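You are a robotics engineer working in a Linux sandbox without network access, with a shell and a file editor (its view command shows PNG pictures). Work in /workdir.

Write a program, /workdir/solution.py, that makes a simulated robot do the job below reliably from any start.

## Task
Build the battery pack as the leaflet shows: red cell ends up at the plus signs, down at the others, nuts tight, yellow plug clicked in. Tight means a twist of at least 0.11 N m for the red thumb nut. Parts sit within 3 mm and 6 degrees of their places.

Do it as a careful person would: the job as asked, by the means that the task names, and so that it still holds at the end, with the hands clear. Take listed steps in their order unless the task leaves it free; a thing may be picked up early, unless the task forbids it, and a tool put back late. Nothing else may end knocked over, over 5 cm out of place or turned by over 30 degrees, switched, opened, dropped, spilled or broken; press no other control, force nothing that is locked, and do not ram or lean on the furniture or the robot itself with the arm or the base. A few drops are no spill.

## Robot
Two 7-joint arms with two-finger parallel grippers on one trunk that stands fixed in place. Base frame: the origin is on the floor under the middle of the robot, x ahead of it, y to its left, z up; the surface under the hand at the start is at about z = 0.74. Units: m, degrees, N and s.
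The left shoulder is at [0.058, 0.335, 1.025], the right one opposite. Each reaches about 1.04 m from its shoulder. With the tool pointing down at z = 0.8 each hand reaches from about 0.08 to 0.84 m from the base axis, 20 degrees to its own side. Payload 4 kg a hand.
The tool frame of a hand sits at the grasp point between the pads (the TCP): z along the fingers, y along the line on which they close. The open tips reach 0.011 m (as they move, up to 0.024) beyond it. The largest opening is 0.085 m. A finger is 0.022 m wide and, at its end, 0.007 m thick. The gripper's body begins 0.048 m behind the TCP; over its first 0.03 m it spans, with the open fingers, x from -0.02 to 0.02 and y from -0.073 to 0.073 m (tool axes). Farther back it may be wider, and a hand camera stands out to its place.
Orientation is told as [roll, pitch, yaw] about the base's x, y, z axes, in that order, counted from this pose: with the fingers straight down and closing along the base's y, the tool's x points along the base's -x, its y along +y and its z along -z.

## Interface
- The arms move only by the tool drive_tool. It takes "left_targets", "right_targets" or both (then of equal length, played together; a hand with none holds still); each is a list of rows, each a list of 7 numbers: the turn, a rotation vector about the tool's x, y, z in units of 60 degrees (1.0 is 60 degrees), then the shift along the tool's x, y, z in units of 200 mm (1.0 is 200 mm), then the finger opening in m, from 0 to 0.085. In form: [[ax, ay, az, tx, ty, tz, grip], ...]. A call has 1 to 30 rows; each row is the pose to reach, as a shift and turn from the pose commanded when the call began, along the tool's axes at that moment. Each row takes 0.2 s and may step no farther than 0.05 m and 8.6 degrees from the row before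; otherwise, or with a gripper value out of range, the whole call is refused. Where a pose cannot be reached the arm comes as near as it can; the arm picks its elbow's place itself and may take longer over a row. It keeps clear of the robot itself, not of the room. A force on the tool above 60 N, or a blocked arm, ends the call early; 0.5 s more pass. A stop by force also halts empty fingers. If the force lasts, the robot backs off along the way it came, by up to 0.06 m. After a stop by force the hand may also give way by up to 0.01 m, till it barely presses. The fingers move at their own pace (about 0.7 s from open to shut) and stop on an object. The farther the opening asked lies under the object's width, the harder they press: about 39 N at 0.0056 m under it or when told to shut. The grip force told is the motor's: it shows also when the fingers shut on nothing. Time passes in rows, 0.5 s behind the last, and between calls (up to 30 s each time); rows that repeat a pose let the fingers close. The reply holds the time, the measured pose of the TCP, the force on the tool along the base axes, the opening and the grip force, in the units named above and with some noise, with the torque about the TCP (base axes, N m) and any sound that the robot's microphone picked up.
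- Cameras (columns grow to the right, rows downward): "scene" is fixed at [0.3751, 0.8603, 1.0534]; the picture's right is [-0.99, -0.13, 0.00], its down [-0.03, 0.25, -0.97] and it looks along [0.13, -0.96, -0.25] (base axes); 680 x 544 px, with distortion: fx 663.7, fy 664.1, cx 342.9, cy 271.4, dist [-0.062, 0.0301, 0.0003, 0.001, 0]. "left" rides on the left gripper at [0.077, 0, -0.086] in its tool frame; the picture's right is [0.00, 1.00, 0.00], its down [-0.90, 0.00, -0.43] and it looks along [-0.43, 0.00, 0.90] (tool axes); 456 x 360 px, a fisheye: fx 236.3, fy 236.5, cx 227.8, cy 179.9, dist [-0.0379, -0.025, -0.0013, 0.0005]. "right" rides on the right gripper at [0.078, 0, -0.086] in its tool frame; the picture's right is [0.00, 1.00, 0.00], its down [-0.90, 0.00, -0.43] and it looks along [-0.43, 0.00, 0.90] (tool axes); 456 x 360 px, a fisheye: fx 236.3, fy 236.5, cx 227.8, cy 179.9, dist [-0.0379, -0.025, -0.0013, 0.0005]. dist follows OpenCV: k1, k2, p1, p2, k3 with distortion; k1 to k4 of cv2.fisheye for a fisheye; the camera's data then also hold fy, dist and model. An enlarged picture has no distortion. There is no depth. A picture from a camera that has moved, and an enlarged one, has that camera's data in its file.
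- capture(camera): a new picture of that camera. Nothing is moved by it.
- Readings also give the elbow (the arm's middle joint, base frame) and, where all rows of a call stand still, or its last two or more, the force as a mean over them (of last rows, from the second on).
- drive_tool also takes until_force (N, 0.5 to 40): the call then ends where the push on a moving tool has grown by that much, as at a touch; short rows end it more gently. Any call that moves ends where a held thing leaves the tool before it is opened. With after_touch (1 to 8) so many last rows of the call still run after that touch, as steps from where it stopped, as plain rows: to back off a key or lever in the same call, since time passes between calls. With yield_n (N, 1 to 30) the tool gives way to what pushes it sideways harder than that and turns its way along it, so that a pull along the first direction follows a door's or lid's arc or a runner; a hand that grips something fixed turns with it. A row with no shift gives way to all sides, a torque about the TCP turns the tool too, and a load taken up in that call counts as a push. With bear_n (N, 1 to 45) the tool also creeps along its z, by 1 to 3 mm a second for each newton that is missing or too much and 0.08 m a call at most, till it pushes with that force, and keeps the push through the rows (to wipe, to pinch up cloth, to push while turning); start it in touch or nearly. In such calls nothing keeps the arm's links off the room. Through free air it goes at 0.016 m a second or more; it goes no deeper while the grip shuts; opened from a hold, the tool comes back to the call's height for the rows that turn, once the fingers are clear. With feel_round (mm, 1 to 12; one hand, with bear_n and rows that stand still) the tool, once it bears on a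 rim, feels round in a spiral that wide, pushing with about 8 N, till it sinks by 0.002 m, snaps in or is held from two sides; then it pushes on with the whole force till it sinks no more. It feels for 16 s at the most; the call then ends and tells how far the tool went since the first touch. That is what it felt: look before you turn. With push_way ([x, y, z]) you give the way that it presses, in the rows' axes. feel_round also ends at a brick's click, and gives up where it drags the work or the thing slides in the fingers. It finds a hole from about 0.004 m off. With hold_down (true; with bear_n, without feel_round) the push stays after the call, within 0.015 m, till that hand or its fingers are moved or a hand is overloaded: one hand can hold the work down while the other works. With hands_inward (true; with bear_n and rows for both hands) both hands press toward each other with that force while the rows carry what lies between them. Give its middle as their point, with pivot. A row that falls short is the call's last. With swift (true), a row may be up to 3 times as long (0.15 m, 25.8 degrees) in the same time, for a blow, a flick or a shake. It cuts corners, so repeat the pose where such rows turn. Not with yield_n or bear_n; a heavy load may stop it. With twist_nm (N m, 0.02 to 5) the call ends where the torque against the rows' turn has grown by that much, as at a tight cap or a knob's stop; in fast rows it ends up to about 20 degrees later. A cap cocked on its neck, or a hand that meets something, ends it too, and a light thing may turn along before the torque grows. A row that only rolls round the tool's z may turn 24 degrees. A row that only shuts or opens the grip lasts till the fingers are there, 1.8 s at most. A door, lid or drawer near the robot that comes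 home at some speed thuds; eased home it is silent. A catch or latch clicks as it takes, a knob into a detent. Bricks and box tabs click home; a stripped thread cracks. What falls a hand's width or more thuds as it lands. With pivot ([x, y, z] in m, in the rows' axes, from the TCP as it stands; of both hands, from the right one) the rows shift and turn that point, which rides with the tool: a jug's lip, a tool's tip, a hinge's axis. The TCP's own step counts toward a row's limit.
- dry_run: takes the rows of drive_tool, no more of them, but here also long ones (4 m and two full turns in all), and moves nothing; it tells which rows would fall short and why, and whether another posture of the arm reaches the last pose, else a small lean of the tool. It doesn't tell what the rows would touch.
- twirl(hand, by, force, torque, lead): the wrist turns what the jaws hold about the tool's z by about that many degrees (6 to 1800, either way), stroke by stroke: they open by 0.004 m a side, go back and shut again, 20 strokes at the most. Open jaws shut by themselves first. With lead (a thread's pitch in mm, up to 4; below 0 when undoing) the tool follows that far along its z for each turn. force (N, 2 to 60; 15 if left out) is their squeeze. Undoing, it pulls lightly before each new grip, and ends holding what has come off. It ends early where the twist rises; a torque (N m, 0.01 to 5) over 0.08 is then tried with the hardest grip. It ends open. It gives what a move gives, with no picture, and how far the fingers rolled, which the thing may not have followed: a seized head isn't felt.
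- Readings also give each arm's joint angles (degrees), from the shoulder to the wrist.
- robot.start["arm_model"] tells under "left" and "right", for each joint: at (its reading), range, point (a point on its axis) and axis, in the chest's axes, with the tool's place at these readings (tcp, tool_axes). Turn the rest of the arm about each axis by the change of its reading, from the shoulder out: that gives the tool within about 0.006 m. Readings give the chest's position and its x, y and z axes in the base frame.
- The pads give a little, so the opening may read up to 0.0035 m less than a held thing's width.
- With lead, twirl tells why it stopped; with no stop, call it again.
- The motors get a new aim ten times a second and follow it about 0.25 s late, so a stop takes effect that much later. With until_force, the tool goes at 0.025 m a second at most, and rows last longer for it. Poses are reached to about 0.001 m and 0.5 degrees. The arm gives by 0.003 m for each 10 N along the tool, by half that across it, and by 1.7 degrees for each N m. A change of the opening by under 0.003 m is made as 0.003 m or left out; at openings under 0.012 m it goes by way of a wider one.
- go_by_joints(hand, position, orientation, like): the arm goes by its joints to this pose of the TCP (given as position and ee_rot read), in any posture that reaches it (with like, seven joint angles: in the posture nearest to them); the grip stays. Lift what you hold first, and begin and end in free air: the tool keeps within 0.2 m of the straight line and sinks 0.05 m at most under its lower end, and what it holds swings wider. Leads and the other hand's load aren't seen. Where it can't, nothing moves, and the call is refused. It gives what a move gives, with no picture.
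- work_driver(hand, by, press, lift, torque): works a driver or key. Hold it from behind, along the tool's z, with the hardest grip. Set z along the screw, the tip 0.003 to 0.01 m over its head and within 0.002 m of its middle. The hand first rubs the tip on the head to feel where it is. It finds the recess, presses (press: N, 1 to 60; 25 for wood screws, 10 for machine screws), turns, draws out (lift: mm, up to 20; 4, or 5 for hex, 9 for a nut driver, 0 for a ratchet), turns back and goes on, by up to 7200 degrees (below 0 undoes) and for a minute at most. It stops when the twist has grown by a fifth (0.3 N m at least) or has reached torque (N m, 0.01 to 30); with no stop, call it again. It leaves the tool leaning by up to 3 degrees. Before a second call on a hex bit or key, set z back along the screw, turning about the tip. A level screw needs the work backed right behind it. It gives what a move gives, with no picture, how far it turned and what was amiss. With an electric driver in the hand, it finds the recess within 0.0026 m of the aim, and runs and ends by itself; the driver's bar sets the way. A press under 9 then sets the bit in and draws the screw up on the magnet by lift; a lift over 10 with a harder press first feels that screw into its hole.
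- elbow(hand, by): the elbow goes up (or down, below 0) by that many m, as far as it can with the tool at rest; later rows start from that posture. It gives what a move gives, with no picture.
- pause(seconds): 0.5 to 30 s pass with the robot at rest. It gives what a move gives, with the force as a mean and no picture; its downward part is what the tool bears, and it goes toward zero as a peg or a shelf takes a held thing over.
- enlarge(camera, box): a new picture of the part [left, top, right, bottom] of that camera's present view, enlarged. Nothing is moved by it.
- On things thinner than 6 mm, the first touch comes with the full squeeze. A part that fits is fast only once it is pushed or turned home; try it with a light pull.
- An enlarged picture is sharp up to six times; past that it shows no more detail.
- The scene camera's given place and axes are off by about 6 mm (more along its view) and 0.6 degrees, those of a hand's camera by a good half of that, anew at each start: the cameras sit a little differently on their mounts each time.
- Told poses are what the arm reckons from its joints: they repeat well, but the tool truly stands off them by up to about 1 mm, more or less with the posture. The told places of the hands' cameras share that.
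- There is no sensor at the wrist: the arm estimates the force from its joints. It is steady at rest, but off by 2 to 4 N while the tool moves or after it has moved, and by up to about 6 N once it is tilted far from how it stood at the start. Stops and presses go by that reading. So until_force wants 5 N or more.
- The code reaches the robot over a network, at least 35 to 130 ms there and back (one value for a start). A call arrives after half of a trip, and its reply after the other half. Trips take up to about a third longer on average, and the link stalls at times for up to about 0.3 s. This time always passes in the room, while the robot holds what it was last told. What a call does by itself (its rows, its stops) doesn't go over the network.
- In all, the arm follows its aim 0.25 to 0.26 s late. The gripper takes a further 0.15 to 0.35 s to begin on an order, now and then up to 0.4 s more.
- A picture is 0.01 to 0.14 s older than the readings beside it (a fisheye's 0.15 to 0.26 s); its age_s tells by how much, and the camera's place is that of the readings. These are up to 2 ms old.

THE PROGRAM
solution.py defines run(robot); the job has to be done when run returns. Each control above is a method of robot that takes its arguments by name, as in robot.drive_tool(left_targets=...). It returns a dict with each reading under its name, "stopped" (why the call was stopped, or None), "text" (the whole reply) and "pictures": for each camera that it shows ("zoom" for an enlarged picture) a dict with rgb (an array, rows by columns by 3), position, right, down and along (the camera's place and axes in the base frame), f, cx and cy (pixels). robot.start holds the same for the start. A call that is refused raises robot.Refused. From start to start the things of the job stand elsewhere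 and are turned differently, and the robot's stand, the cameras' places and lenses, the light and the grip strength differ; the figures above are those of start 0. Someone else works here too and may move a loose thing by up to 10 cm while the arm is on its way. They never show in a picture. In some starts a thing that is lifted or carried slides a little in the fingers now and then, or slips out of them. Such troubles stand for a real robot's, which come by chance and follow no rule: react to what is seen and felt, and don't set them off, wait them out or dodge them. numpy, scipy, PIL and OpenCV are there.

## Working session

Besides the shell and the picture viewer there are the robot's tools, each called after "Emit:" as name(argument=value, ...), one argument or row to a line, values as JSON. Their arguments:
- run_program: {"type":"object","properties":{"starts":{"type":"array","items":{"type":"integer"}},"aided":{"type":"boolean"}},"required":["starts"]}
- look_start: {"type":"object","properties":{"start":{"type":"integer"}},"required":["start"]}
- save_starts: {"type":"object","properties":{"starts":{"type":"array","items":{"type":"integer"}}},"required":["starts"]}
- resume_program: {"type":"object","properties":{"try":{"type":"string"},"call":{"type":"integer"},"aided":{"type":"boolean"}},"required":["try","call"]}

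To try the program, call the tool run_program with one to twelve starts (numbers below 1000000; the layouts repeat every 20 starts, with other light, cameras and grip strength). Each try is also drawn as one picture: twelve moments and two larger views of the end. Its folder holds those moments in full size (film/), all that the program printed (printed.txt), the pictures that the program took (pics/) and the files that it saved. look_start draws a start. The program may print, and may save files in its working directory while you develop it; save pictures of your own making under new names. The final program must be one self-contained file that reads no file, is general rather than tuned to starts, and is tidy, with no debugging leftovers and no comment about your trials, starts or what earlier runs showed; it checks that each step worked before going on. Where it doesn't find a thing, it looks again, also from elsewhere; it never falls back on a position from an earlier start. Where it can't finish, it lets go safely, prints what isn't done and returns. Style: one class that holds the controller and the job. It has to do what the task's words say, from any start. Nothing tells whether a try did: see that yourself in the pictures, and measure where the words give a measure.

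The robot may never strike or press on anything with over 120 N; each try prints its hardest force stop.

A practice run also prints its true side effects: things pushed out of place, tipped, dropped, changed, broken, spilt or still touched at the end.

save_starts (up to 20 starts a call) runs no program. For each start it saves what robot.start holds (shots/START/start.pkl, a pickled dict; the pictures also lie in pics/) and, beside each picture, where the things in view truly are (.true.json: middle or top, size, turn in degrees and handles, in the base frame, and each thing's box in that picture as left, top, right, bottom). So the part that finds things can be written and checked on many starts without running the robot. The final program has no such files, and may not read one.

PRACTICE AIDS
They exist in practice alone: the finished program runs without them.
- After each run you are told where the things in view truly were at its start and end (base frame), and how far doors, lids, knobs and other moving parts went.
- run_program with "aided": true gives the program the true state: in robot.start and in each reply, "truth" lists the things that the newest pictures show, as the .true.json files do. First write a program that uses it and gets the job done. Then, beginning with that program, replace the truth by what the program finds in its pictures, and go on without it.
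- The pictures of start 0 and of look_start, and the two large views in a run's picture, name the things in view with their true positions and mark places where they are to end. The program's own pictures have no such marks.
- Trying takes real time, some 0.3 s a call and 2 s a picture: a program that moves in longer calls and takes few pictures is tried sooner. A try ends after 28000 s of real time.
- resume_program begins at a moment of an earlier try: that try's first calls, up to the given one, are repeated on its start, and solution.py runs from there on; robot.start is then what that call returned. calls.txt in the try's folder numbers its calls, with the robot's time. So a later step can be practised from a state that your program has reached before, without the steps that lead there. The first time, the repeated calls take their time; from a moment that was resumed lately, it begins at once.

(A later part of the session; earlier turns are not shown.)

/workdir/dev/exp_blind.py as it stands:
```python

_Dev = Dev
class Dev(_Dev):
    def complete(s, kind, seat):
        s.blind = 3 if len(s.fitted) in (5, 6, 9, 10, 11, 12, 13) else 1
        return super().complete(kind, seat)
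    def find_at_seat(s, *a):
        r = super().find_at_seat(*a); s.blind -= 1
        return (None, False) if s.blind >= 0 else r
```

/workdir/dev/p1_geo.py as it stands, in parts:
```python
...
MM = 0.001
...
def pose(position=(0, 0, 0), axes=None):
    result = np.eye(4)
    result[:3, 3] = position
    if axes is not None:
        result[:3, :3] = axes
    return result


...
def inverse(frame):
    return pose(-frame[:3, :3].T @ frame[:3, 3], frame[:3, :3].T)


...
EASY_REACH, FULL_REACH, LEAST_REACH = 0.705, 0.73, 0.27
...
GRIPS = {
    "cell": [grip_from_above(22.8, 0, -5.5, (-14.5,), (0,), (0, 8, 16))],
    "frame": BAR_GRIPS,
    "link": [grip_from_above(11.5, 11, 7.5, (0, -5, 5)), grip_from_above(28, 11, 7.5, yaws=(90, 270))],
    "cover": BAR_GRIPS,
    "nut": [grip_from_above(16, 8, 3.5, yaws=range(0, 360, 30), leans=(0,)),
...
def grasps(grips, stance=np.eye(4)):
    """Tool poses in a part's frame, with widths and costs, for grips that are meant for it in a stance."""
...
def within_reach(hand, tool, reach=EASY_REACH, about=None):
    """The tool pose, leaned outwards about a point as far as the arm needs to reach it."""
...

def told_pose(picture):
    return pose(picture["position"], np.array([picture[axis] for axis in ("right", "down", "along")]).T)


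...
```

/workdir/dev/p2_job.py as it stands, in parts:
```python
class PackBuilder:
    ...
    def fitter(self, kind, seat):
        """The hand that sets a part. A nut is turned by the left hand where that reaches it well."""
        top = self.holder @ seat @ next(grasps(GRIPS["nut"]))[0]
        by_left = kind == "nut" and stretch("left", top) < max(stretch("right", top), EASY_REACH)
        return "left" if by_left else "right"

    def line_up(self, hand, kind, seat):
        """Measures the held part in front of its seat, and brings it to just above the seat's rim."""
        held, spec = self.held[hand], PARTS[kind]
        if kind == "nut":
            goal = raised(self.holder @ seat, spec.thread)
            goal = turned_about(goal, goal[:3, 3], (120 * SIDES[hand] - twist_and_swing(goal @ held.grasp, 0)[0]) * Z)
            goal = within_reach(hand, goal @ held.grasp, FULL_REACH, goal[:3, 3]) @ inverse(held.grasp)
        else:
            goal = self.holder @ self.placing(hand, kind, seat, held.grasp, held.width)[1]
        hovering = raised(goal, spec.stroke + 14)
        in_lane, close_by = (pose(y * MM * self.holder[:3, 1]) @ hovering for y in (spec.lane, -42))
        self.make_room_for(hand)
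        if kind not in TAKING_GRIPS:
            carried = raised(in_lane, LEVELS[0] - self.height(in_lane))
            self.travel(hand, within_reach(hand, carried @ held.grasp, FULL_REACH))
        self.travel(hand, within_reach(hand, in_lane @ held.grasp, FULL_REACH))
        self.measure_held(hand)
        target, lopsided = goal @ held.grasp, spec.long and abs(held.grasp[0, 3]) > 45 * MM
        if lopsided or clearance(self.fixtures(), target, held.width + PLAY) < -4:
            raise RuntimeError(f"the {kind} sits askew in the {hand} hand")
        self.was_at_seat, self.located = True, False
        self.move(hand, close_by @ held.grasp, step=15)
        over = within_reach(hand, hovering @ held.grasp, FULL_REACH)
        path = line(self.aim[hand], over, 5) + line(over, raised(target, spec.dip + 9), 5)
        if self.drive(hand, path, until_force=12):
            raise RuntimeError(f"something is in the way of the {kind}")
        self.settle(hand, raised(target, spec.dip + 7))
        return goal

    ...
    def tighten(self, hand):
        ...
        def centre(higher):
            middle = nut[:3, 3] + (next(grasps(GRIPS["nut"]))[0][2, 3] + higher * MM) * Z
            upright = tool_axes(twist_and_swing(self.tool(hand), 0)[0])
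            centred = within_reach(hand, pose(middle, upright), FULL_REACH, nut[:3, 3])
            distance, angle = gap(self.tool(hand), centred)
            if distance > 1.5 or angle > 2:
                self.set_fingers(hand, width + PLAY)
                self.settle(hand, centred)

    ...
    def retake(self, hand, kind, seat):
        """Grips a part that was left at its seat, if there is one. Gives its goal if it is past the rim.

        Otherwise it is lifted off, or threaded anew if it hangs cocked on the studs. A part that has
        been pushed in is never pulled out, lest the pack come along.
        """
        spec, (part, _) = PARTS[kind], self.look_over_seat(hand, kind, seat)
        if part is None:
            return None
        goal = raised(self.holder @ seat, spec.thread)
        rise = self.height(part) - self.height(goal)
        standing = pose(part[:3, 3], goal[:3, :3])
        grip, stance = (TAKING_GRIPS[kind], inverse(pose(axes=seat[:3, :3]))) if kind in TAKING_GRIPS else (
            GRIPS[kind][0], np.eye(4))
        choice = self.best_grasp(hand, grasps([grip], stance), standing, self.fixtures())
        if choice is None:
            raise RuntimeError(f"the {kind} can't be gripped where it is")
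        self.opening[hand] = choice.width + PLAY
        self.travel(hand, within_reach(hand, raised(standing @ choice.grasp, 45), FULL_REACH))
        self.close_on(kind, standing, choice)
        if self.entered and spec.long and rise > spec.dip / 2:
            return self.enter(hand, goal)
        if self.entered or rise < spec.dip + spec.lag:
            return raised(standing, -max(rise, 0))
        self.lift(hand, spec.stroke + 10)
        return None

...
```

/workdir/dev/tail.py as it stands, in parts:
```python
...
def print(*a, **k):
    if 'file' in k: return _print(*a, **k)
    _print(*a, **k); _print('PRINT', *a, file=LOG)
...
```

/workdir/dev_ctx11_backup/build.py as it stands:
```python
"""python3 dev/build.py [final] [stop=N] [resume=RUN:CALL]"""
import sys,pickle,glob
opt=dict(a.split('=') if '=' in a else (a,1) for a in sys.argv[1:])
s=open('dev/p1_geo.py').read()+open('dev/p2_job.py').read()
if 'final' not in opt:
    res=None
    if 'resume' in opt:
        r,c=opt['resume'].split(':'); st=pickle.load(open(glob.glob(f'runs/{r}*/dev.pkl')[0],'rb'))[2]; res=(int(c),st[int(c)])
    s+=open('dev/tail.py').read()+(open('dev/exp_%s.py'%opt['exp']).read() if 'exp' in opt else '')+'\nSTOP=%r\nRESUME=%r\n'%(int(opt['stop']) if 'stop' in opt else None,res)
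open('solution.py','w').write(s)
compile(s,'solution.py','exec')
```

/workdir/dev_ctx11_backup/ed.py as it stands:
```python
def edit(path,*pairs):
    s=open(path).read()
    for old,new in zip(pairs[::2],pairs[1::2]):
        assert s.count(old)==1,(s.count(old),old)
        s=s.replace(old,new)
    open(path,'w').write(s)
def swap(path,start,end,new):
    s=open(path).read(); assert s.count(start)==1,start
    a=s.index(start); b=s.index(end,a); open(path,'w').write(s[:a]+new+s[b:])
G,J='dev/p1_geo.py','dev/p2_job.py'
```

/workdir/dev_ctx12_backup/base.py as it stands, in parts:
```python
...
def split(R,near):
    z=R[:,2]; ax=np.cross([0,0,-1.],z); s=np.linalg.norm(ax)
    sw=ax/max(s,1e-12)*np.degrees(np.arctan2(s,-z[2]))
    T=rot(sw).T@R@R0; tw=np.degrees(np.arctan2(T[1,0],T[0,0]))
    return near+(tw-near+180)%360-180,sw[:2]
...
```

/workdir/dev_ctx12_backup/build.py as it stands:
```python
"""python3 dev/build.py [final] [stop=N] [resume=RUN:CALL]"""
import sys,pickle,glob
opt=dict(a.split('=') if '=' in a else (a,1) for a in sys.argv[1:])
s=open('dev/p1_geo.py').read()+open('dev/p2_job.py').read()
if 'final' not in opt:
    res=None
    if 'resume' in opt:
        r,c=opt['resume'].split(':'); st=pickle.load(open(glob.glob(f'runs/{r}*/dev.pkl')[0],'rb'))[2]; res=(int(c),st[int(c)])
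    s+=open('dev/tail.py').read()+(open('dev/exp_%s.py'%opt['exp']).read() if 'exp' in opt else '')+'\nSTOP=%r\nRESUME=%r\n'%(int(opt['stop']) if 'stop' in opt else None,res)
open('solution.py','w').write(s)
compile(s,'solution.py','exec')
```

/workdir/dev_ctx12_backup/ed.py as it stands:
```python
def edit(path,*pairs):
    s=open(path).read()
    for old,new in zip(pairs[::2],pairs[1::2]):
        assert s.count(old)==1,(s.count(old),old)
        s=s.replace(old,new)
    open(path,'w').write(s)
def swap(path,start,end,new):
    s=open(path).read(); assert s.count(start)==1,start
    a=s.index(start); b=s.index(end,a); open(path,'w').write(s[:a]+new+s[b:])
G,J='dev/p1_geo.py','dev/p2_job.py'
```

Emit:
run_program(
  starts=[2007,1006,2009,2104],
  aided=true,
)

```text
start 2007: the program ran to its end; ended at 1981 s after 883 calls; force stops 0; side effects: none; picture: runs/040_start2007/film.png
truly, at the start (base frame, m): green cell middle [0.45, 0.366, 0.759], turned -98.0 degrees; green cell middle [0.445, 0.324, 0.759], turned -98.0 degrees; green cell middle [0.439, 0.283, 0.759], turned -98.0 degrees; green cell middle [0.433, 0.241, 0.759], turned -98.0 degrees; green cell middle [0.427, 0.2, 0.759], turned -98.0 degrees; green cell middle [0.422, 0.158, 0.759], turned -98.0 degrees; grey cell frame middle [0.464, -0.315, 0.747], turned 97.0 degrees; copper link middle [0.463, -0.093, 0.748], turned -112.0 degrees; copper link middle [0.654, 0.067, 0.748], turned -37.0 degrees; copper link middle [0.545, -0.286, 0.748], turned -4.0 degrees; blue pack cover middle [0.652, -0.27, 0.747], turned -110.0 degrees; red thumb nut middle [0.622, 0.397, 0.746], turned 54.0 degrees; red thumb nut middle [0.59, 0.308, 0.746], turned 143.0 degrees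; yellow arming plug middle [0.611, 0.157, 0.746], turned -41.0 degrees; cell holder middle [0.579, -0.021, 0.784], turned -84.0 degrees; cell board middle [0.436, 0.262, 0.745], turned -98.0 degrees
truly, at the end (base frame, m): green cell middle [0.585, -0.073, 0.771], turned 7.0 degrees; green cell middle [0.58, -0.022, 0.771], turned 6.0 degrees; green cell middle [0.574, 0.03, 0.771], turned 7.0 degrees; green cell middle [0.582, -0.048, 0.771], turned -174.0 degrees; green cell middle [0.577, 0.004, 0.771], turned -173.0 degrees; green cell middle [0.571, 0.056, 0.771], turned -173.0 degrees; grey cell frame middle [0.578, -0.009, 0.791], turned 96.0 degrees; blue pack cover middle [0.578, -0.009, 0.805], turned -84.0 degrees; red thumb nut middle [0.588, -0.1, 0.818], turned 33.0 degrees; red thumb nut middle [0.568, 0.083, 0.818], turned 114.0 degrees; yellow arming plug middle [0.591, -0.124, 0.77], turned -84.0 degrees; folded yellow club t-shirt middle [0.368, 0.637, 0.771], turned -82.0 degrees; cell board middle [0.436, 0.262, 0.745], turned -98.0 degrees; folded yellow club t-shirt middle [0.37, 0.642, 0.75], turned -85.0 degrees; plug rest middle [0.565, 0.201, 0.746], turned -84.0 degrees; damper middle [0.455, -0.79, 0.8], turned -84.0 degrees
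Trouble: the cell isn't seen in its seat.
Trouble: no cell was found that can be picked up.
Trouble: the frame isn't seen in its seat.
Trouble: no frame was found that can be picked up.
Trouble: the link isn't seen in its seat.
Trouble: no link was found that can be picked up.
Trouble: the cover isn't seen in its seat.
Trouble: no cover was found that can be picked up.
Trouble: the nut isn't seen in its seat.
Trouble: the holder couldn't be measured.
Trouble: the nut isn't seen in its seat.
Trouble: the holder couldn't be measured.
Trouble: the plug isn't seen in its seat.
Trouble: no plug was found that can be picked up.
The pack is built.

start 1006: the program ran to its end; ended at 2070 s after 979 calls; force stops 0; side effects: none; picture: runs/040_start1006/film.png
truly, at the start (base frame, m): green cell middle [0.397, 0.406, 0.759], turned -74.0 degrees; green cell middle [0.408, 0.365, 0.759], turned -74.0 degrees; green cell middle [0.419, 0.325, 0.759], turned -74.0 degrees; green cell middle [0.431, 0.284, 0.759], turned -74.0 degrees; green cell middle [0.442, 0.244, 0.759], turned -74.0 degrees; green cell middle [0.453, 0.203, 0.759], turned -74.0 degrees; grey cell frame middle [0.502, -0.112, 0.747], turned 119.0 degrees; copper link middle [0.801, -0.196, 0.748], turned 37.0 degrees; copper link middle [0.674, -0.064, 0.748], turned -74.0 degrees; copper link middle [0.693, -0.263, 0.748], turned 100.0 degrees; blue pack cover middle [0.577, -0.322, 0.747], turned 114.0 degrees; red thumb nut middle [0.537, 0.501, 0.746], turned 23.0 degrees; red thumb nut middle [0.626, 0.268, 0.746], turned -8.0 degrees; yellow arming plug middle [0.624, 0.316, 0.746], turned -36.0 degrees; cell holder middle [0.584, 0.05, 0.784], turned -84.0 degrees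; cell board middle [0.425, 0.305, 0.745], turned -74.0 degrees
truly, at the end (base frame, m): green cell middle [0.584, 0.049, 0.771], turned 11.0 degrees; green cell middle [0.576, 0.127, 0.771], turned -174.0 degrees; grey cell frame middle [0.582, 0.062, 0.791], turned 96.0 degrees; blue pack cover middle [0.582, 0.062, 0.805], turned -84.0 degrees; red thumb nut middle [0.592, -0.029, 0.818], turned -168.0 degrees; red thumb nut middle [0.573, 0.154, 0.818], turned 6.0 degrees; yellow arming plug middle [0.595, -0.053, 0.77], turned -84.0 degrees; cell board middle [0.425, 0.305, 0.745], turned -74.0 degrees; plug rest middle [0.569, 0.272, 0.746], turned -84.0 degrees; folded yellow club t-shirt middle [0.372, 0.708, 0.771], turned -82.0 degrees; damper middle [0.461, -0.719, 0.8], turned -84.0 degrees; folded yellow club t-shirt middle [0.374, 0.712, 0.75], turned -85.0 degrees; damper middle [0.524, -0.712, 0.8], turned -84.0 degrees; red coil spring middle [0.615, -0.689, 0.769], turned -84.0 degrees; bleeding block middle [0.496, -0.748, 0.749], turned -84.0 degrees; damper middle [0.468, -0.783, 0.8], turned -84.0 degrees
Trouble: the cell slipped out of the right hand.
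Trouble: the cell isn't seen in its seat.
Trouble: the frame isn't seen in its seat.
Trouble: no frame was found that can be picked up.
Trouble: the link slipped out of the right hand.
Trouble: the right arm was stopped in row 1 (right hand): the held thing left the tool; the commanded pose is now the measured one.
Trouble: the link isn't seen in its seat.
Trouble: the cover isn't seen in its seat.
Trouble: no cover was found that can be picked up.
Trouble: the nut isn't seen in its seat.
Trouble: the holder couldn't be measured.
Trouble: the nut isn't seen in its seat.
Trouble: the holder couldn't be measured.
Trouble: the plug isn't seen in its seat.
Trouble: no plug was found that can be picked up.
The pack is built.

start 2009: the program ran to its end; ended at 1627 s after 720 calls; force stops 0; side effects: none; picture: runs/040_start2009/film.png
truly, at the start (base frame, m): green cell middle [0.616, 0.32, 0.759], turned -94.0 degrees; green cell middle [0.614, 0.278, 0.759], turned -94.0 degrees; green cell middle [0.611, 0.236, 0.759], turned -94.0 degrees; green cell middle [0.608, 0.194, 0.759], turned -94.0 degrees; green cell middle [0.606, 0.152, 0.759], turned -94.0 degrees; green cell middle [0.603, 0.111, 0.759], turned -94.0 degrees; grey cell frame middle [0.529, -0.321, 0.747], turned -97.0 degrees; copper link middle [0.754, -0.235, 0.748], turned -133.0 degrees; copper link middle [0.548, -0.179, 0.748], turned 67.0 degrees; copper link middle [0.739, -0.325, 0.748], turned -139.0 degrees; blue pack cover middle [0.662, -0.302, 0.747], turned -102.0 degrees; red thumb nut middle [0.824, 0.341, 0.746], turned 122.0 degrees; red thumb nut middle [0.71, 0.244, 0.746], turned 119.0 degrees; yellow arming plug middle [0.803, 0.136, 0.746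], turned -37.0 degrees; cell board middle [0.61, 0.215, 0.745], turned -94.0 degrees; cell holder middle [0.713, -0.046, 0.784], turned -97.0 degrees
truly, at the end (base frame, m): green cell middle [0.706, -0.099, 0.771], turned -6.0 degrees; green cell middle [0.713, -0.047, 0.771], turned -6.0 degrees; green cell middle [0.719, 0.004, 0.771], turned -8.0 degrees; green cell middle [0.71, -0.073, 0.771], turned 173.0 degrees; green cell middle [0.716, -0.021, 0.771], turned 172.0 degrees; green cell middle [0.722, 0.03, 0.771], turned 172.0 degrees; grey cell frame middle [0.714, -0.034, 0.791], turned -97.0 degrees; blue pack cover middle [0.714, -0.034, 0.805], turned -97.0 degrees; red thumb nut middle [0.824, 0.341, 0.746], turned 122.0 degrees; red thumb nut middle [0.726, 0.057, 0.818], turned 156.0 degrees; yellow arming plug middle [0.803, 0.136, 0.746], turned -37.0 degrees; damper middle [0.416, -0.766, 0.8], turned -97.0 degrees; cell board middle [0.61, 0.215, 0.745], turned -94.0 degrees; folded yellow club t-shirt middle [0.658, 0.643, 0.771], turned -96.0 degrees; damper middle [0.48, -0.774, 0.8], turned -97.0 degrees; folded yellow club t-shirt middle [0.661, 0.647, 0.75], turned -98.0 degrees
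Trouble: the cell isn't seen in its seat.
Trouble: no cell was found that can be picked up.
Trouble: the frame isn't seen in its seat.
Trouble: no frame was found that can be picked up.
Trouble: the link isn't seen in its seat.
Trouble: no link was found that can be picked up.
Trouble: the cover isn't seen in its seat.
Trouble: no cover was found that can be picked up.
Trouble: the nut isn't seen in its seat.
Trouble: the holder couldn't be measured.
Trouble: the nut can't be gripped where it is.
Trouble: the nut can't be gripped where it is.
Trouble: the nut can't be gripped where it is.
Trouble: the nut can't be gripped where it is.
Trouble: the nut can't be gripped where it is.
Trouble: the nut can't be gripped where it is.
Trouble: the nut can't be gripped where it is.
Trouble: the nut can't be gripped where it is.
Not fitted: nut, nut, plug.

start 2104: the program ran to its end; ended at 1892 s after 894 calls; force stops 0; side effects: none; picture: runs/040_start2104/film.png
truly, at the start (base frame, m): green cell middle [0.364, 0.281, 0.759], turned -97.0 degrees; green cell middle [0.359, 0.239, 0.759], turned -97.0 degrees; green cell middle [0.354, 0.198, 0.759], turned -97.0 degrees; green cell middle [0.349, 0.156, 0.759], turned -97.0 degrees; green cell middle [0.344, 0.114, 0.759], turned -97.0 degrees; green cell middle [0.339, 0.072, 0.759], turned -97.0 degrees; grey cell frame middle [0.306, -0.235, 0.747], turned -86.0 degrees; copper link middle [0.555, 0.13, 0.748], turned 165.0 degrees; copper link middle [0.335, -0.069, 0.748], turned -124.0 degrees; copper link middle [0.489, -0.258, 0.748], turned -21.0 degrees; blue pack cover middle [0.395, -0.313, 0.747], turned -86.0 degrees; red thumb nut middle [0.525, 0.44, 0.746], turned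 -20.0 degrees; red thumb nut middle [0.487, 0.283, 0.746], turned -123.0 degrees; yellow arming plug middle [0.44, 0.244, 0.746], turned 72.0 degrees; plug rest middle [0.484, 0.187, 0.746], turned -96.0 degrees; cell board middle [0.351, 0.177, 0.745], turned -97.0 degrees
truly, at the end (base frame, m): green cell middle [0.452, -0.035, 0.771], turned -5.0 degrees; green cell middle [0.457, 0.017, 0.771], turned -8.0 degrees; green cell middle [0.449, -0.061, 0.771], turned 174.0 degrees; green cell middle [0.454, -0.009, 0.771], turned 174.0 degrees; green cell middle [0.46, 0.043, 0.771], turned 175.0 degrees; green cell middle [0.446, -0.087, 0.771], turned -6.0 degrees; grey cell frame middle [0.453, -0.022, 0.791], turned -96.0 degrees; blue pack cover middle [0.452, -0.021, 0.805], turned -96.0 degrees; red thumb nut middle [0.443, -0.113, 0.818], turned -26.0 degrees; red thumb nut middle [0.462, 0.07, 0.818], turned -127.0 degrees; yellow arming plug middle [0.44, -0.137, 0.77], turned -96.0 degrees; folded yellow club t-shirt middle [0.385, 0.655, 0.771], turned -95.0 degrees; folded yellow club t-shirt middle [0.388, 0.659, 0.75], turned -97.0 degrees; cell board middle [0.351, 0.177, 0.745], turned -97.0 degrees; plug rest middle [0.484, 0.187, 0.746], turned -96.0 degrees; damper middle [0.23, -0.765, 0.8], turned -96.0 degrees
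Trouble: the cell isn't seen in its seat.
Trouble: no cell was found that can be picked up.
Trouble: the frame isn't seen in its seat.
Trouble: no frame was found that can be picked up.
Trouble: the link isn't seen in its seat.
Trouble: no link was found that can be picked up.
Trouble: the cover isn't seen in its seat.
Trouble: no cover was found that can be picked up.
Trouble: the nut isn't seen in its seat.
Trouble: the holder couldn't be measured.
Trouble: the nut isn't seen in its seat.
Trouble: the holder couldn't be measured.
Trouble: the plug isn't seen in its seat.
Trouble: no plug was found that can be picked up.
The pack is built.
```

```bash
cd /workdir && export OMP_NUM_THREADS=1 && grep -h "fit find_at_seat" runs/040*/log.txt | python3 -c "
import sys,re,numpy as np,collections
D=collections.defaultdict(list)
for l in sys.stdin:
    m=re.match(r'   fit find_at_seat (\w+) \[(.*?)\] x(\d+) q ([\d.]+)',l); D[m[1],len(m[2].split(','))].append(float(m[4]))
for k,v in sorted(D.items()): print(k,len(v),sorted(v)[:4],max(v))"; grep -c "seated False" runs/040*/log.txt; grep -h "borne" runs/040*/log.txt | grep -v "^[0-9]" | awk '{printf "%s ",$2; if(NR%3==0) printf "| "}'; grep -il "crack" runs/040*/log.txt
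```

```text
('cell', 1) 28 [1.0, 1.0, 1.0, 1.0] 1.0
('cell', 2) 31 [0.97, 0.98, 0.98, 1.0] 1.0
('cover', 2) 8 [0.96, 0.97, 0.97, 0.97] 0.98
('cover', 4) 12 [0.92, 0.92, 0.94, 0.96] 0.98
('frame', 2) 8 [0.87, 0.89, 0.91, 0.91] 0.94
('frame', 4) 12 [0.91, 0.91, 0.92, 0.92] 0.96
('link', 1) 16 [0.86, 0.89, 0.89, 0.9] 0.97
('link', 2) 19 [0.74, 0.75, 0.76, 0.78] 0.87
('nut', 1) 13 [0.93, 0.93, 0.94, 0.95] 0.98
('nut', 2) 28 [0.85, 0.86, 0.87, 0.87] 0.92
('plug', 1) 6 [0.6, 0.63, 0.64, 0.65] 0.68
('plug', 2) 9 [0.64, 0.65, 0.66, 0.66] 0.73
runs/040_start1006/log.txt:0
runs/040_start2007/log.txt:0
runs/040_start2009/log.txt:0
runs/040_start2104/log.txt:1
0.13 0.05 -0.06 | 0.20 0.26 0.18 | 0.18 0.02 0.04 | 0.23 0.17 0.13 | 0.20 0.13 0.08 | 0.25 0.22 0.19 | 0.20 0.23 0.13 | 0.24 0.17 0.15 | 0.17 0.19 0.11 | 0.29 0.25 0.17 | 0.25 0.20 0.09 | 0.14 0.16 0.22 | 0.24 0.28 0.18 | 
```

View /workdir/runs/040_start1006/film.png

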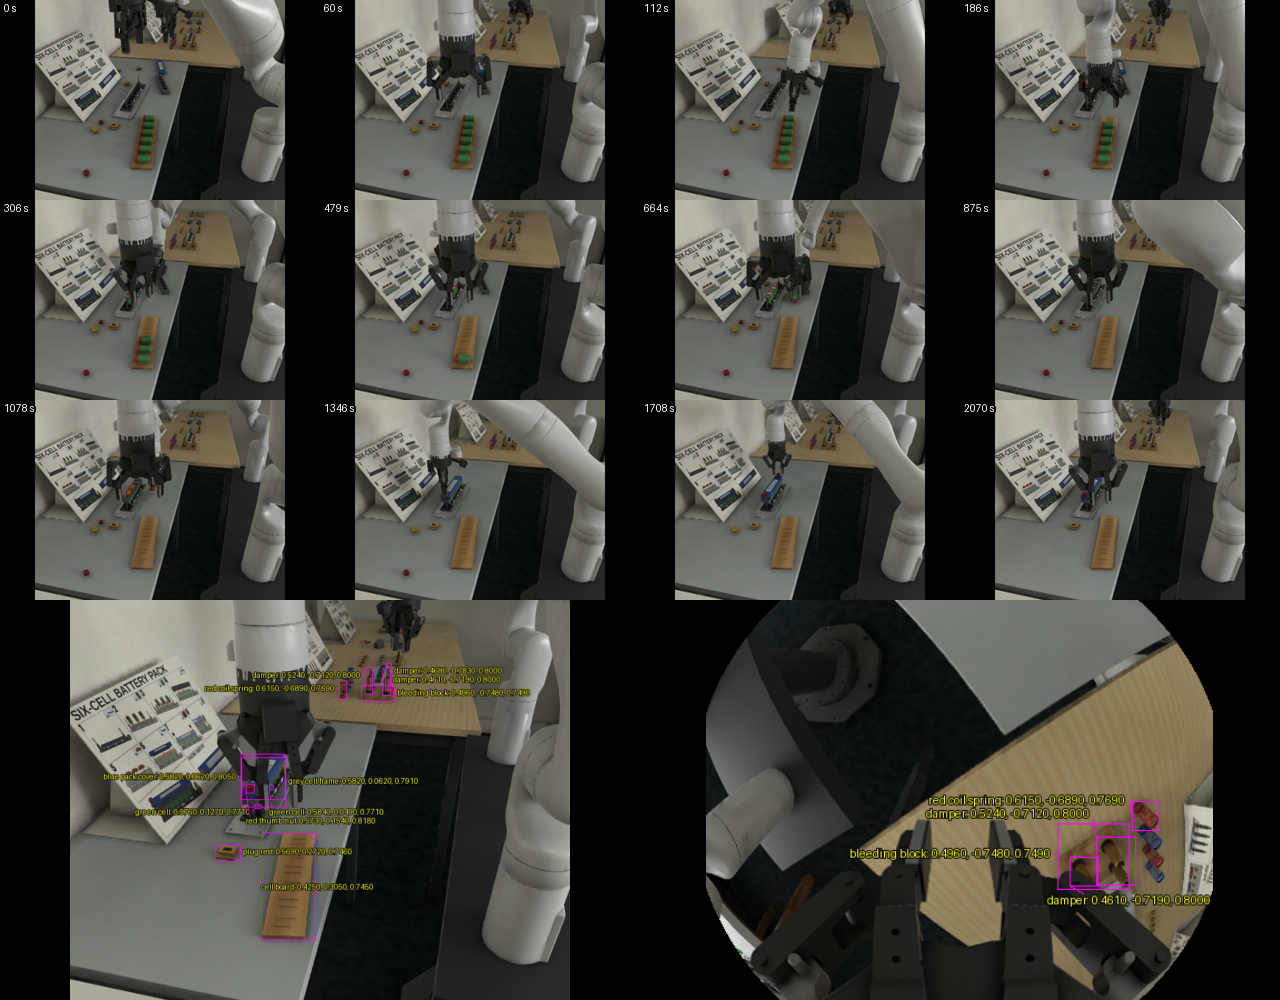

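```bash
cd /workdir && awk '/=== STEP nut/{n++} n==1' runs/040_start2007/log.txt | grep -v "look_over\|locate\|park" | sed -n '20,200p' | cut -c1-330 | grep -v "^   fit\|settled" | sed 's/J(.* \(-\?[0-9]*\))/J7 \1/' | head -75; cat dev/exp_nut.py
```

```text
   held [0.16 -0.20 -27.93 | 0.1 0.2 0.1]
650 t1186 line_up l 3 [527.1  77.1 864.1] [0.2, -0.4, 120.3] F [-0.2, 0.1, -0.5] T [0.01, -0.09, -0.07] o15.2 J7 -7 
651 t1188 line_up l 11 [568.1  81.1 854.8] [0.1, -0.4, 119.7] F [-0.7, 0.1, 1.0] T [-0.06, -0.33, -0.14] o15.2 J7 -1 
652 t1190 settle<line_up l 2 [568.8  82.4 853.1] [0.0, -0.3, 119.8] F [0.3, -0.7, 0.6] T [0.06, -0.13, -0.21] o15.2 J7 -1 
653 t1192 enter l 10 [568.4  81.6 845.9] [0.1, -0.4, 119.7] F [-0.3, -0.4, 0.6] T [0.09, -0.1, -0.07] o15.2 J7 -1 
   dip nut lag 0.03 off 0.40 0.13
654 t1193 push_home l 2 [568.1  81.6 843.2] [0.1, -0.4, 119.7] F [-1.4, -0.2, 2.9] T [0.02, 0.0, -0.09] o15.2 J7 -1 
   short -1.73 snapped False
655 t1227 tighten l 0 [568.   81.9 842.4] [-0.1, -0.4, 29.6] F [-0.4, -0.1, -0.4] T [-0.05, -0.18, -0.19] o24.4 J7 96 ['fingers rolled: 450.0', 'strokes: 4']
656 t1228 set_fingers<tighten l 1 [568.   81.9 842.3] [-0.1, -0.4, 29.6] F [-0.4, -0.1, -0.4] T [-0.05, -0.18, -0.18] o24.4 J7 96 
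657 t1272 tighten l 0 [567.2  81.8 841.4] [-0.8, -0.3, 119.0] F [-1.1, -0.1, -0.4] T [0.06, -0.33, -0.09] o24.4 J7 24 ['fingers rolled: 450.0', 'strokes: 4']
658 t1272 set_fingers<tighten l 1 [567.2  81.8 841.4] [-0.8, -0.3, 119.0] F [-1.1, -0.1, -0.4] T [0.06, -0.33, -0.08] o24.4 J7 24 
659 t1307 tighten l 0 [567.4  82.4 841.2] [-0.4, -1.2, 29.5] F [0.1, -0.7, 0.4] T [0.15, -0.17, -0.08] o24.4 J7 102 ['fingers rolled: 450.0', 'strokes: 4']
660 t1308 set_fingers<tighten l 1 [567.4  82.4 841.2] [-0.4, -1.2, 29.5] F [0.2, -0.7, 0.4] T [0.15, -0.16, -0.08] o24.4 J7 102 
661 t1351 tighten l 0 [566.6  82.4 840.5] [-1.8, 0.2, 119.0] F [-2.0, 1.1, 1.4] T [-0.08, -0.38, -0.35] o24.4 J7 26 ['fingers rolled: 450.0', 'strokes: 4']
662 t1352 set_fingers<tighten l 1 [566.6  82.4 840.4] [-1.8, 0.2, 119.0] F [-2.0, 1.1, 1.4] T [-0.09, -0.37, -0.35] o24.4 J7 26 
663 t1353 set_fingers<centre<tighten l 1 [566.6  82.4 840.4] [-1.8, 0.2, 119.0] F [-2.0, 1.1, 1.4] T [-0.09, -0.38, -0.34] o24.4 J7 26 
664 t1354 settle<centre<tighten l 2 [567.2  81.9 841.4] [-0.3, 0.1, 119.0] F [-1.7, 0.4, 0.8] T [0.01, -0.2, -0.22] o24.4 J7 27 
665 t1355 settle<centre<tighten l 2 [568.3  82.1 840.2] [-0.3, 0.1, 119.0] F [-1.5, 0.6, 0.5] T [-0.06, -0.23, -0.17] o24.4 J7 27 
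666 t1356 settle<centre<tighten l 2 [568.2  82.1 840.4] [-0.4, 0.1, 119.0] F [-1.5, 0.6, 0.5] T [-0.06, -0.23, -0.17] o24.4 J7 27 
667 t1397 tighten l 0 [567.4  82.3 840. ] [-0.4, -0.1, 153.4] F [0.0, 0.3, 1.7] T [-0.15, -0.23, -0.14] o23.5 J7 -2 ['fingers rolled: 371.0', 'strokes: 5', 'stopped: the twist at the wrist rose to the torque asked for']
668 t1398 set_fingers<tighten l 1 [567.4  82.3 840. ] [-0.4, -0.1, 153.4] F [-0.1, 0.4, 1.7] T [-0.16, -0.24, -0.14] o26.8 J7 -2 
669 t1399 set_fingers<twist_borne<<genexpr>< l 1 [567.4  82.3 840. ] [-0.4, -0.1, 153.4] F [0.0, 0.5, 1.7] T [-0.25, -0.26, -0.14] o16.1 J7 -2 
670 t1401 twist_borne<<genexpr><tighten l 4 [567.6  82.5 840. ] [-0.4, -0.1, 146.0] F [-1.6, 0.1, 1.3] T [-0.26, -0.5, 0.08] o16.1 J7 5 
671 t1402 set_fingers<twist_borne<<genexpr>< l 1 [567.6  82.5 840. ] [-0.4, -0.1, 145.4] F [-1.6, 0.3, 1.2] T [-0.23, -0.51, -0.12] o25.5 J7 5 
   borne 0.20
672 t1403 set_fingers<twist_borne<<genexpr>< l 1 [567.6  82.5 840. ] [-0.4, -0.1, 145.4] F [-1.8, 0.5, 1.5] T [-0.21, -0.48, -0.11] o16.1 J7 5 
673 t1405 twist_borne<<genexpr><tighten l 4 [567.7  82.5 840. ] [-0.3, 0.0, 137.9] F [-1.8, -0.6, 0.9] T [0.14, -0.35, 0.09] o16.1 J7 11 
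674 t1406 set_fingers<twist_borne<<genexpr>< l 1 [567.7  82.5 840. ] [-0.3, 0.0, 137.4] F [-1.8, -0.6, 0.7] T [0.14, -0.34, -0.04] o25.5 J7 12 
   borne 0.13
675 t1407 set_fingers<twist_borne<<genexpr>< l 1 [567.7  82.5 840. ] [-0.3, 0.0, 137.4] F [-1.7, -0.8, 0.7] T [0.22, -0.35, -0.08] o16.1 J7 12 
676 t1409 twist_borne<<genexpr><tighten l 4 [567.8  82.5 840. ] [-0.4, -0.3, 129.8] F [-1.8, -0.4, 0.3] T [0.07, -0.3, 0.04] o15.6 J7 18 
677 t1410 set_fingers<twist_borne<<genexpr>< l 1 [567.7  82.5 840. ] [-0.4, -0.3, 129.8] F [-1.4, -1.0, 0.1] T [0.21, -0.32, -0.04] o26.4 J7 18 
   borne 0.08
678 t1412 lift l 9 [567.4  82.1 885.1] [-0.3, -0.3, 129.8] F [-1.6, -0.2, -0.1] T [-0.03, -0.36, -0.29] o26.4 J7 19 
   seated True
   seated True
PRINT Trouble: the nut isn't seen in its seat.
   seated True
PRINT Trouble: the holder couldn't be measured.
   seated True
698 t1449 travel<retake l 25 [567.5  82.8 883.2] [0.1, -0.1, 126.2] F [-1.3, 0.3, 1.1] T [0.07, -0.3, -0.07] o26.4 J7 22 
699 t1451 close_on<retake l 6 [567.9  82.3 857.7] [0.1, -0.1, 126.2] F [-0.9, -1.0, 2.0] T [0.13, -0.29, 0.04] o26.4 J7 22 
700 t1452 settle<close_on<retake l 2 [568.1  82.2 858.2] [0.1, 0.0, 126.2] F [-0.9, -1.0, 2.0] T [0.12, -0.3, 0.04] o26.4 J7 22 
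701 t1454 close_on<retake l 6 [567.5  82.4 837.9] [0.1, -0.1, 126.2] F [-1.3, -0.8, 0.0] T [0.03, -0.21, -0.01] o26.4 J7 22 
702 t1455 set_fingers<take_hold<close_on<ret l 1 [567.5  82.9 838.8] [-0.2, 0.0, 126.3] F [-0.9, -0.4, 0.1] T [-0.09, -0.27, -0.02] o15.2 J7 21 
   grip 43.3
703 t1456 push_home l 1 [567.6  82.9 838.8] [-0.2, 0.0, 126.2] F [-2.2, 0.3, 4.7] T [0.02, -0.26, -0.07] o15.2 J7 21 
   short 0.75 snapped False
704 t1468 tighten l 0 [567.2  82.4 839. ] [-0.2, -0.1, 120.1] F [-1.9, -0.7, -0.8] T [0.11, -0.31, -0.1] o24.4 J7 26 ['fingers rolled: 2.0', 'strokes: 2', 'stopped: the twist at the wrist rose to the torque asked for']
705 t1468 set_fingers<tighten l 1 [567.2  82.4 839. ] [-0.2, -0.1, 120.1] F [-1.9, -0.7, -0.8] T [0.11, -0.3, -0.09] o24.4 J7 26 
706 t1470 set_fingers<twist_borne<<genexpr>< l 1 [567.2  82.4 839. ] [-0.2, -0.1, 120.1] F [-1.8, -1.0, -0.6] T [0.17, -0.31, -0.12] o15.2 J7 26 
707 t1471 twist_borne<<genexpr><tighten l 4 [567.7  82.9 839. ] [-0.2, 0.0, 112.6] F [-1.3, -1.3, 0.5] T [0.34, -0.28, 0.24] o15.6 J7 33 
708 t1472 set_fingers<twist_borne<<genexpr>< l 1 [567.4  82.6 838.9] [-0.2, 0.0, 112.1] F [-1.5, -2.0, 0.4] T [0.41, -0.27, -0.01] o26.4 J7 33 
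   borne 0.25
709 t1474 set_fingers<twist_borne<<genexpr>< l 1 [567.6  82.7 839. ] [-0.2, 0.0, 112.1] F [-1.1, -1.8, 0.7] T [0.39, -0.27, 0.01] o15.6 J7 33 
710 t1475 twist_borne<<genexpr><tighten l 4 [567.7  82.9 839. ] [-0.2, 0.0, 104.7] F [-1.0, -2.1, 1.2] T [0.31, -0.39, 0.21] o15.6 J7 40 
711 t1476 set_fingers<twist_borne<<genexpr>< l 1 [567.7  82.9 839. ] [-0.2, 0.0, 104.2] F [-1.1, -2.0, 0.9] T [0.29, -0.39, -0.01] o25.5 J7 40 
   borne 0.22
712 t1478 set_fingers<twist_borne<<genexpr>< l 1 [567.7  82.9 839. ] [-0.2, 0.0, 104.2] F [-1.0, -2.0, 0.9] T [0.29, -0.39, 0.0] o16.1 J7 40 
713 t1479 twist_borne<<genexpr><tighten l 4 [567.7  82.8 839. ] [-0.2, 0.0, 96.8] F [-1.6, -1.4, 0.1] T [0.15, -0.34, 0.09] o16.1 J7 46 
714 t1481 set_fingers<twist_borne<<genexpr>< l 1 [567.7  82.9 838.9] [-0.2, 0.0, 96.1] F [-1.8, -1.2, -0.1] T [0.17, -0.35, -0.1] o25.5 J7 47 
   borne 0.19
715 t1483 lift l 9 [568.2  82.7 883.8] [-0.2, 0.0, 96.1] F [-1.1, -1.0, -0.4] T [0.02, -0.34, -0.06] o25.5 J7 48 
   seated True

Dev.steps = lambda s: [x for x in PackBuilder.steps(s) if x[0] in ('frame', 'cover', 'nut')]
```

```bash
cd /workdir && for f in runs/040*/log.txt runs/039*/log.txt; do echo $f; grep "fingers rolled\|^   borne\|STEP nut" $f | sed -E "s/^[0-9]+ t[0-9]+ tighten (.) 0 \[ *[-0-9.]+ +[-0-9.]+ +([0-9.]+) *\].*rolled: ([0-9.]+)', 'strokes: ([0-9]+)'(, 'stopped: (.{30}))?.*/\1:z\2:\3(\4)\6/; s/the twist at the wrist rose to/ STOP/; s/   borne //; s/=== STEP.*/\nNUT/" | tr '\n' ' ' | sed 's/NUT/\n  NUT/g'; echo; done
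```

```text
runs/040_start1006/log.txt
 
  NUT l:z843.8:450.0(4) l:z843.:450.0(4) l:z843.5:450.0(4) l:z843.3:450.0(4) l:z842.4:389.0(5) STOP 0.13 0.05 -0.06 l:z839.4:2.0(2) STOP 0.20 0.26 0.18  
  NUT l:z843.9:450.0(4) l:z843.5:450.0(4) l:z842.3:450.0(4) l:z842.1:450.0(4) l:z843.3:366.0(5) STOP 0.18 0.02 0.04 l:z839.3:2.0(2) STOP 0.23 0.17 0.13 
runs/040_start2007/log.txt
 
  NUT l:z842.4:450.0(4) l:z841.4:450.0(4) l:z841.2:450.0(4) l:z840.5:450.0(4) l:z840.:371.0(5) STOP 0.20 0.13 0.08 l:z839.:2.0(2) STOP 0.25 0.22 0.19  
  NUT l:z841.4:450.0(4) l:z841.:450.0(4) l:z840.2:450.0(4) l:z839.4:450.0(4) l:z839.9:365.0(5) STOP 0.20 0.23 0.13 l:z838.4:1.0(2) STOP 0.24 0.17 0.15 
runs/040_start2009/log.txt
 
  NUT l:z844.3:450.0(4) l:z843.2:450.0(4) l:z842.8:450.0(4) l:z841.9:450.0(4) l:z842.1:384.0(6) STOP 0.17 0.19 0.11 
runs/040_start2104/log.txt
 
  NUT l:z843.5:450.0(4) l:z844.8:450.0(4) l:z845.4:450.0(4) l:z842.8:450.0(4) l:z842.3:369.0(5) STOP 0.29 0.25 0.17 l:z840.3:17.0(2) STOP 0.25 0.20 0.09  
  NUT l:z845.3:450.0(4) l:z844.:450.0(4) l:z843.5:450.0(4) l:z843.1:450.0(4) l:z842.7:331.0(4) STOP 0.14 0.16 0.22 l:z840.1:17.0(2) STOP 0.24 0.28 0.18 
runs/039_start2007/log.txt
 
  NUT l:z841.2:450.0(4) l:z842.2:450.0(4) l:z842.:450.0(4) l:z841.1:450.0(4) l:z841.5:371.0(5) STOP 0.17 0.15 0.13  
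  NUT l:z841.5:450.0(4) l:z842.7:450.0(4) l:z841.7:450.0(4) l:z840.8:450.0(4) l:z840.5:365.0(5) STOP 0.24 0.24 0.11 
```

```bash
cd /workdir && export OMP_NUM_THREADS=1 && python3 - <<'E'
import sys; sys.path.insert(0,'dev')
from ed import *
edit(G,'''def told_pose(picture):''','''def nut_grasp():
    return next(grasps(GRIPS["nut"]))[0]


def reachable_nut(hand, nut, grasp):
    """A nut's pose, leaned as far as the arm needs to hold it there."""
    return within_reach(hand, nut @ grasp, FULL_REACH, nut[:3, 3]) @ inverse(grasp)


def told_pose(picture):''')
edit(J,'''        top = self.holder @ seat @ next(grasps(GRIPS["nut"]))[0]
''','''        top = self.holder @ seat @ nut_grasp()
''','''            goal = within_reach(hand, goal @ held.grasp, FULL_REACH, goal[:3, 3]) @ inverse(held.grasp)
''','''            goal = reachable_nut(hand, goal, held.grasp)
''','''(next(grasps(GRIPS["nut"]))[0][2, 3] + higher * MM)''','''(nut_grasp()[2, 3] + higher * MM)''',
'''        standing = pose(part[:3, 3], goal[:3, :3])
''','''        standing = pose(part[:3, 3], goal[:3, :3])
        if kind == "nut":
            standing = reachable_nut(hand, standing, nut_grasp())
''')
E
cat dev/exp_blind.py dev/exp_nut.py > dev/exp_blindnut.py; sed -i "s/len(s.fitted) in (5, 6, 9, 10, 11, 12, 13)/kind in ('nut', 'plug')/; s/('frame', 'cover', 'nut')/('frame', 'cover', 'nut', 'plug')/" dev/exp_blindnut.py; python3 dev/build.py exp=blindnut; grep -h "CAL right" runs/0[123]*/log.txt /dev/null -H | sed -E 's/.*start([0-9]+).*holder \[([0-9.]+) ([-0-9.]+).*/\1 \2 \3/' | awk '{print $1%20, int($2/10)*10, int($3/10)*10}' | sort -u -k1,1n | tr '\n' ';'
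```

```text
0 600 -20;1 470 0;2 540 -20;3 500 -90;4 450 -20;5 570 10;6 580 60;7 570 0;8 540 -70;9 710 -30;10 530 20;11 490 60;12 670 -30;13 480 -50;14 640 -80;15 490 -40;16 530 -60;17 580 -80;18 520 -10;19 570 20;
```

Emit:
run_program(
  starts=[2009,2112,2114],
  aided=true,
)

```text
start 2009: the program ran to its end; ended at 1366 s after 507 calls; force stops 0; side effects: none; picture: runs/041_start2009/film.png
truly, at the start (base frame, m): green cell middle [0.616, 0.32, 0.759], turned -94.0 degrees; green cell middle [0.614, 0.278, 0.759], turned -94.0 degrees; green cell middle [0.611, 0.236, 0.759], turned -94.0 degrees; green cell middle [0.608, 0.194, 0.759], turned -94.0 degrees; green cell middle [0.606, 0.152, 0.759], turned -94.0 degrees; green cell middle [0.603, 0.111, 0.759], turned -94.0 degrees; grey cell frame middle [0.529, -0.321, 0.747], turned -97.0 degrees; copper link middle [0.754, -0.235, 0.748], turned -133.0 degrees; copper link middle [0.548, -0.179, 0.748], turned 67.0 degrees; copper link middle [0.739, -0.325, 0.748], turned -139.0 degrees; blue pack cover middle [0.662, -0.302, 0.747], turned -102.0 degrees; red thumb nut middle [0.824, 0.341, 0.746], turned 122.0 degrees; red thumb nut middle [0.71, 0.244, 0.746], turned 119.0 degrees; yellow arming plug middle [0.803, 0.136, 0.746], turned -37.0 degrees; cell board middle [0.61, 0.215, 0.745], turned -94.0 degrees; cell holder middle [0.713, -0.046, 0.784], turned -97.0 degrees
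truly, at the end (base frame, m): green cell middle [0.616, 0.32, 0.759], turned -94.0 degrees; green cell middle [0.614, 0.278, 0.759], turned -94.0 degrees; green cell middle [0.611, 0.236, 0.759], turned -94.0 degrees; green cell middle [0.608, 0.194, 0.759], turned -94.0 degrees; green cell middle [0.606, 0.152, 0.759], turned -94.0 degrees; green cell middle [0.603, 0.111, 0.759], turned -94.0 degrees; grey cell frame middle [0.715, -0.033, 0.791], turned -97.0 degrees; copper link middle [0.754, -0.235, 0.748], turned -133.0 degrees; copper link middle [0.548, -0.179, 0.748], turned 67.0 degrees; copper link middle [0.739, -0.325, 0.748], turned -139.0 degrees; blue pack cover middle [0.715, -0.033, 0.805], turned -97.0 degrees; red thumb nut middle [0.703, -0.125, 0.818], turned -172.0 degrees; red thumb nut middle [0.726, 0.058, 0.818], turned 121.0 degrees; yellow arming plug middle [0.701, -0.149, 0.77], turned -97.0 degrees; damper middle [0.416, -0.766, 0.8], turned -97.0 degrees; cell board middle [0.61, 0.215, 0.745], turned -94.0 degrees
Trouble: the nut isn't seen in its seat.
Trouble: the holder couldn't be measured.
Trouble: the nut is no longer where it was.
Trouble: the nut is no longer where it was.
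Trouble: the nut isn't seen in its seat.
Trouble: the holder couldn't be measured.
Trouble: the plug isn't seen in its seat.
Trouble: no plug was found that can be picked up.
The pack is built.

start 2112: the program ran to its end; ended at 1252 s after 491 calls; force stops 0; side effects: none; picture: runs/041_start2112/film.png
truly, at the start (base frame, m): green cell middle [0.533, 0.295, 0.759], turned -85.0 degrees; green cell middle [0.536, 0.253, 0.759], turned -85.0 degrees; green cell middle [0.54, 0.212, 0.759], turned -85.0 degrees; green cell middle [0.544, 0.17, 0.759], turned -85.0 degrees; green cell middle [0.548, 0.128, 0.759], turned -85.0 degrees; green cell middle [0.552, 0.086, 0.759], turned -85.0 degrees; grey cell frame middle [0.597, -0.304, 0.747], turned 100.0 degrees; copper link middle [0.781, -0.265, 0.748], turned 142.0 degrees; copper link middle [0.746, 0.025, 0.748], turned 29.0 degrees; copper link middle [0.708, -0.326, 0.748], turned 73.0 degrees; blue pack cover middle [0.832, -0.456, 0.747], turned -159.0 degrees; red thumb nut middle [0.692, 0.259, 0.746], turned 65.0 degrees; red thumb nut middle [0.609, 0.262, 0.746], turned -63.0 degrees; yellow arming plug middle [0.74, 0.139, 0.746], turned 137.0 degrees; cell board middle [0.542, 0.191, 0.745], turned -85.0 degrees; cell holder middle [0.681, -0.045, 0.784], turned -85.0 degrees
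truly, at the end (base frame, m): green cell middle [0.533, 0.295, 0.759], turned -85.0 degrees; green cell middle [0.536, 0.253, 0.759], turned -85.0 degrees; green cell middle [0.54, 0.212, 0.759], turned -85.0 degrees; green cell middle [0.544, 0.17, 0.759], turned -85.0 degrees; green cell middle [0.548, 0.128, 0.759], turned -85.0 degrees; green cell middle [0.552, 0.086, 0.759], turned -85.0 degrees; grey cell frame middle [0.68, -0.033, 0.791], turned 95.0 degrees; copper link middle [0.781, -0.265, 0.748], turned 142.0 degrees; copper link middle [0.746, 0.025, 0.748], turned 29.0 degrees; copper link middle [0.708, -0.326, 0.748], turned 73.0 degrees; blue pack cover middle [0.68, -0.033, 0.805], turned -85.0 degrees; red thumb nut middle [0.672, 0.059, 0.818], turned -86.0 degrees; red thumb nut middle [0.689, -0.125, 0.818], turned 93.0 degrees; yellow arming plug middle [0.691, -0.148, 0.77], turned -84.0 degrees; folded yellow club t-shirt middle [0.48, 0.616, 0.771], turned -83.0 degrees; folded yellow club t-shirt middle [0.483, 0.62, 0.75], turned -86.0 degrees
Trouble: the left hand missed the nut.
Trouble: the nut isn't seen in its seat.
Trouble: the holder couldn't be measured.
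Trouble: the nut isn't seen in its seat.
Trouble: the holder couldn't be measured.
Trouble: the plug isn't seen in its seat.
Trouble: no plug was found that can be picked up.
The pack is built.

start 2114: the program ran to its end; ended at 1185 s after 474 calls; force stops 0; side effects: none; picture: runs/041_start2114/film.png
truly, at the start (base frame, m): green cell middle [0.562, 0.259, 0.759], turned -92.0 degrees; green cell middle [0.561, 0.217, 0.759], turned -92.0 degrees; green cell middle [0.559, 0.175, 0.759], turned -92.0 degrees; green cell middle [0.557, 0.133, 0.759], turned -92.0 degrees; green cell middle [0.556, 0.091, 0.759], turned -92.0 degrees; green cell middle [0.554, 0.049, 0.759], turned -92.0 degrees; grey cell frame middle [0.458, -0.303, 0.747], turned -92.0 degrees; copper link middle [0.492, -0.064, 0.748], turned 24.0 degrees; copper link middle [0.726, -0.178, 0.748], turned 51.0 degrees; copper link middle [0.53, -0.249, 0.748], turned 61.0 degrees; blue pack cover middle [0.679, -0.337, 0.747], turned 69.0 degrees; red thumb nut middle [0.751, 0.271, 0.746], turned 71.0 degrees; red thumb nut middle [0.757, 0.176, 0.746], turned 61.0 degrees; yellow arming plug middle [0.741, 0.096, 0.746], turned -60.0 degrees; cell board middle [0.558, 0.154, 0.745], turned -92.0 degrees; plug rest middle [0.674, 0.128, 0.746], turned -96.0 degrees
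truly, at the end (base frame, m): green cell middle [0.562, 0.259, 0.759], turned -92.0 degrees; green cell middle [0.561, 0.217, 0.759], turned -92.0 degrees; green cell middle [0.559, 0.175, 0.759], turned -92.0 degrees; green cell middle [0.557, 0.133, 0.759], turned -92.0 degrees; green cell middle [0.556, 0.091, 0.759], turned -92.0 degrees; green cell middle [0.554, 0.049, 0.759], turned -92.0 degrees; grey cell frame middle [0.642, -0.08, 0.791], turned -96.0 degrees; copper link middle [0.492, -0.064, 0.748], turned 24.0 degrees; copper link middle [0.53, -0.249, 0.748], turned 61.0 degrees; blue pack cover middle [0.642, -0.08, 0.805], turned 84.0 degrees; red thumb nut middle [0.632, -0.171, 0.818], turned -124.0 degrees; red thumb nut middle [0.652, 0.011, 0.818], turned 97.0 degrees; yellow arming plug middle [0.629, -0.195, 0.77], turned -96.0 degrees; folded yellow club t-shirt middle [0.577, 0.596, 0.771], turned -95.0 degrees; folded yellow club t-shirt middle [0.58, 0.6, 0.75], turned -98.0 degrees; cell board middle [0.558, 0.154, 0.745], turned -92.0 degrees
Trouble: the nut isn't seen in its seat.
Trouble: the holder couldn't be measured.
Trouble: the nut isn't seen in its seat.
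Trouble: the holder couldn't be measured.
Trouble: the plug is no longer where it was.
Trouble: the plug isn't seen in its seat.
Trouble: no plug was found that can be picked up.
The pack is built.
```

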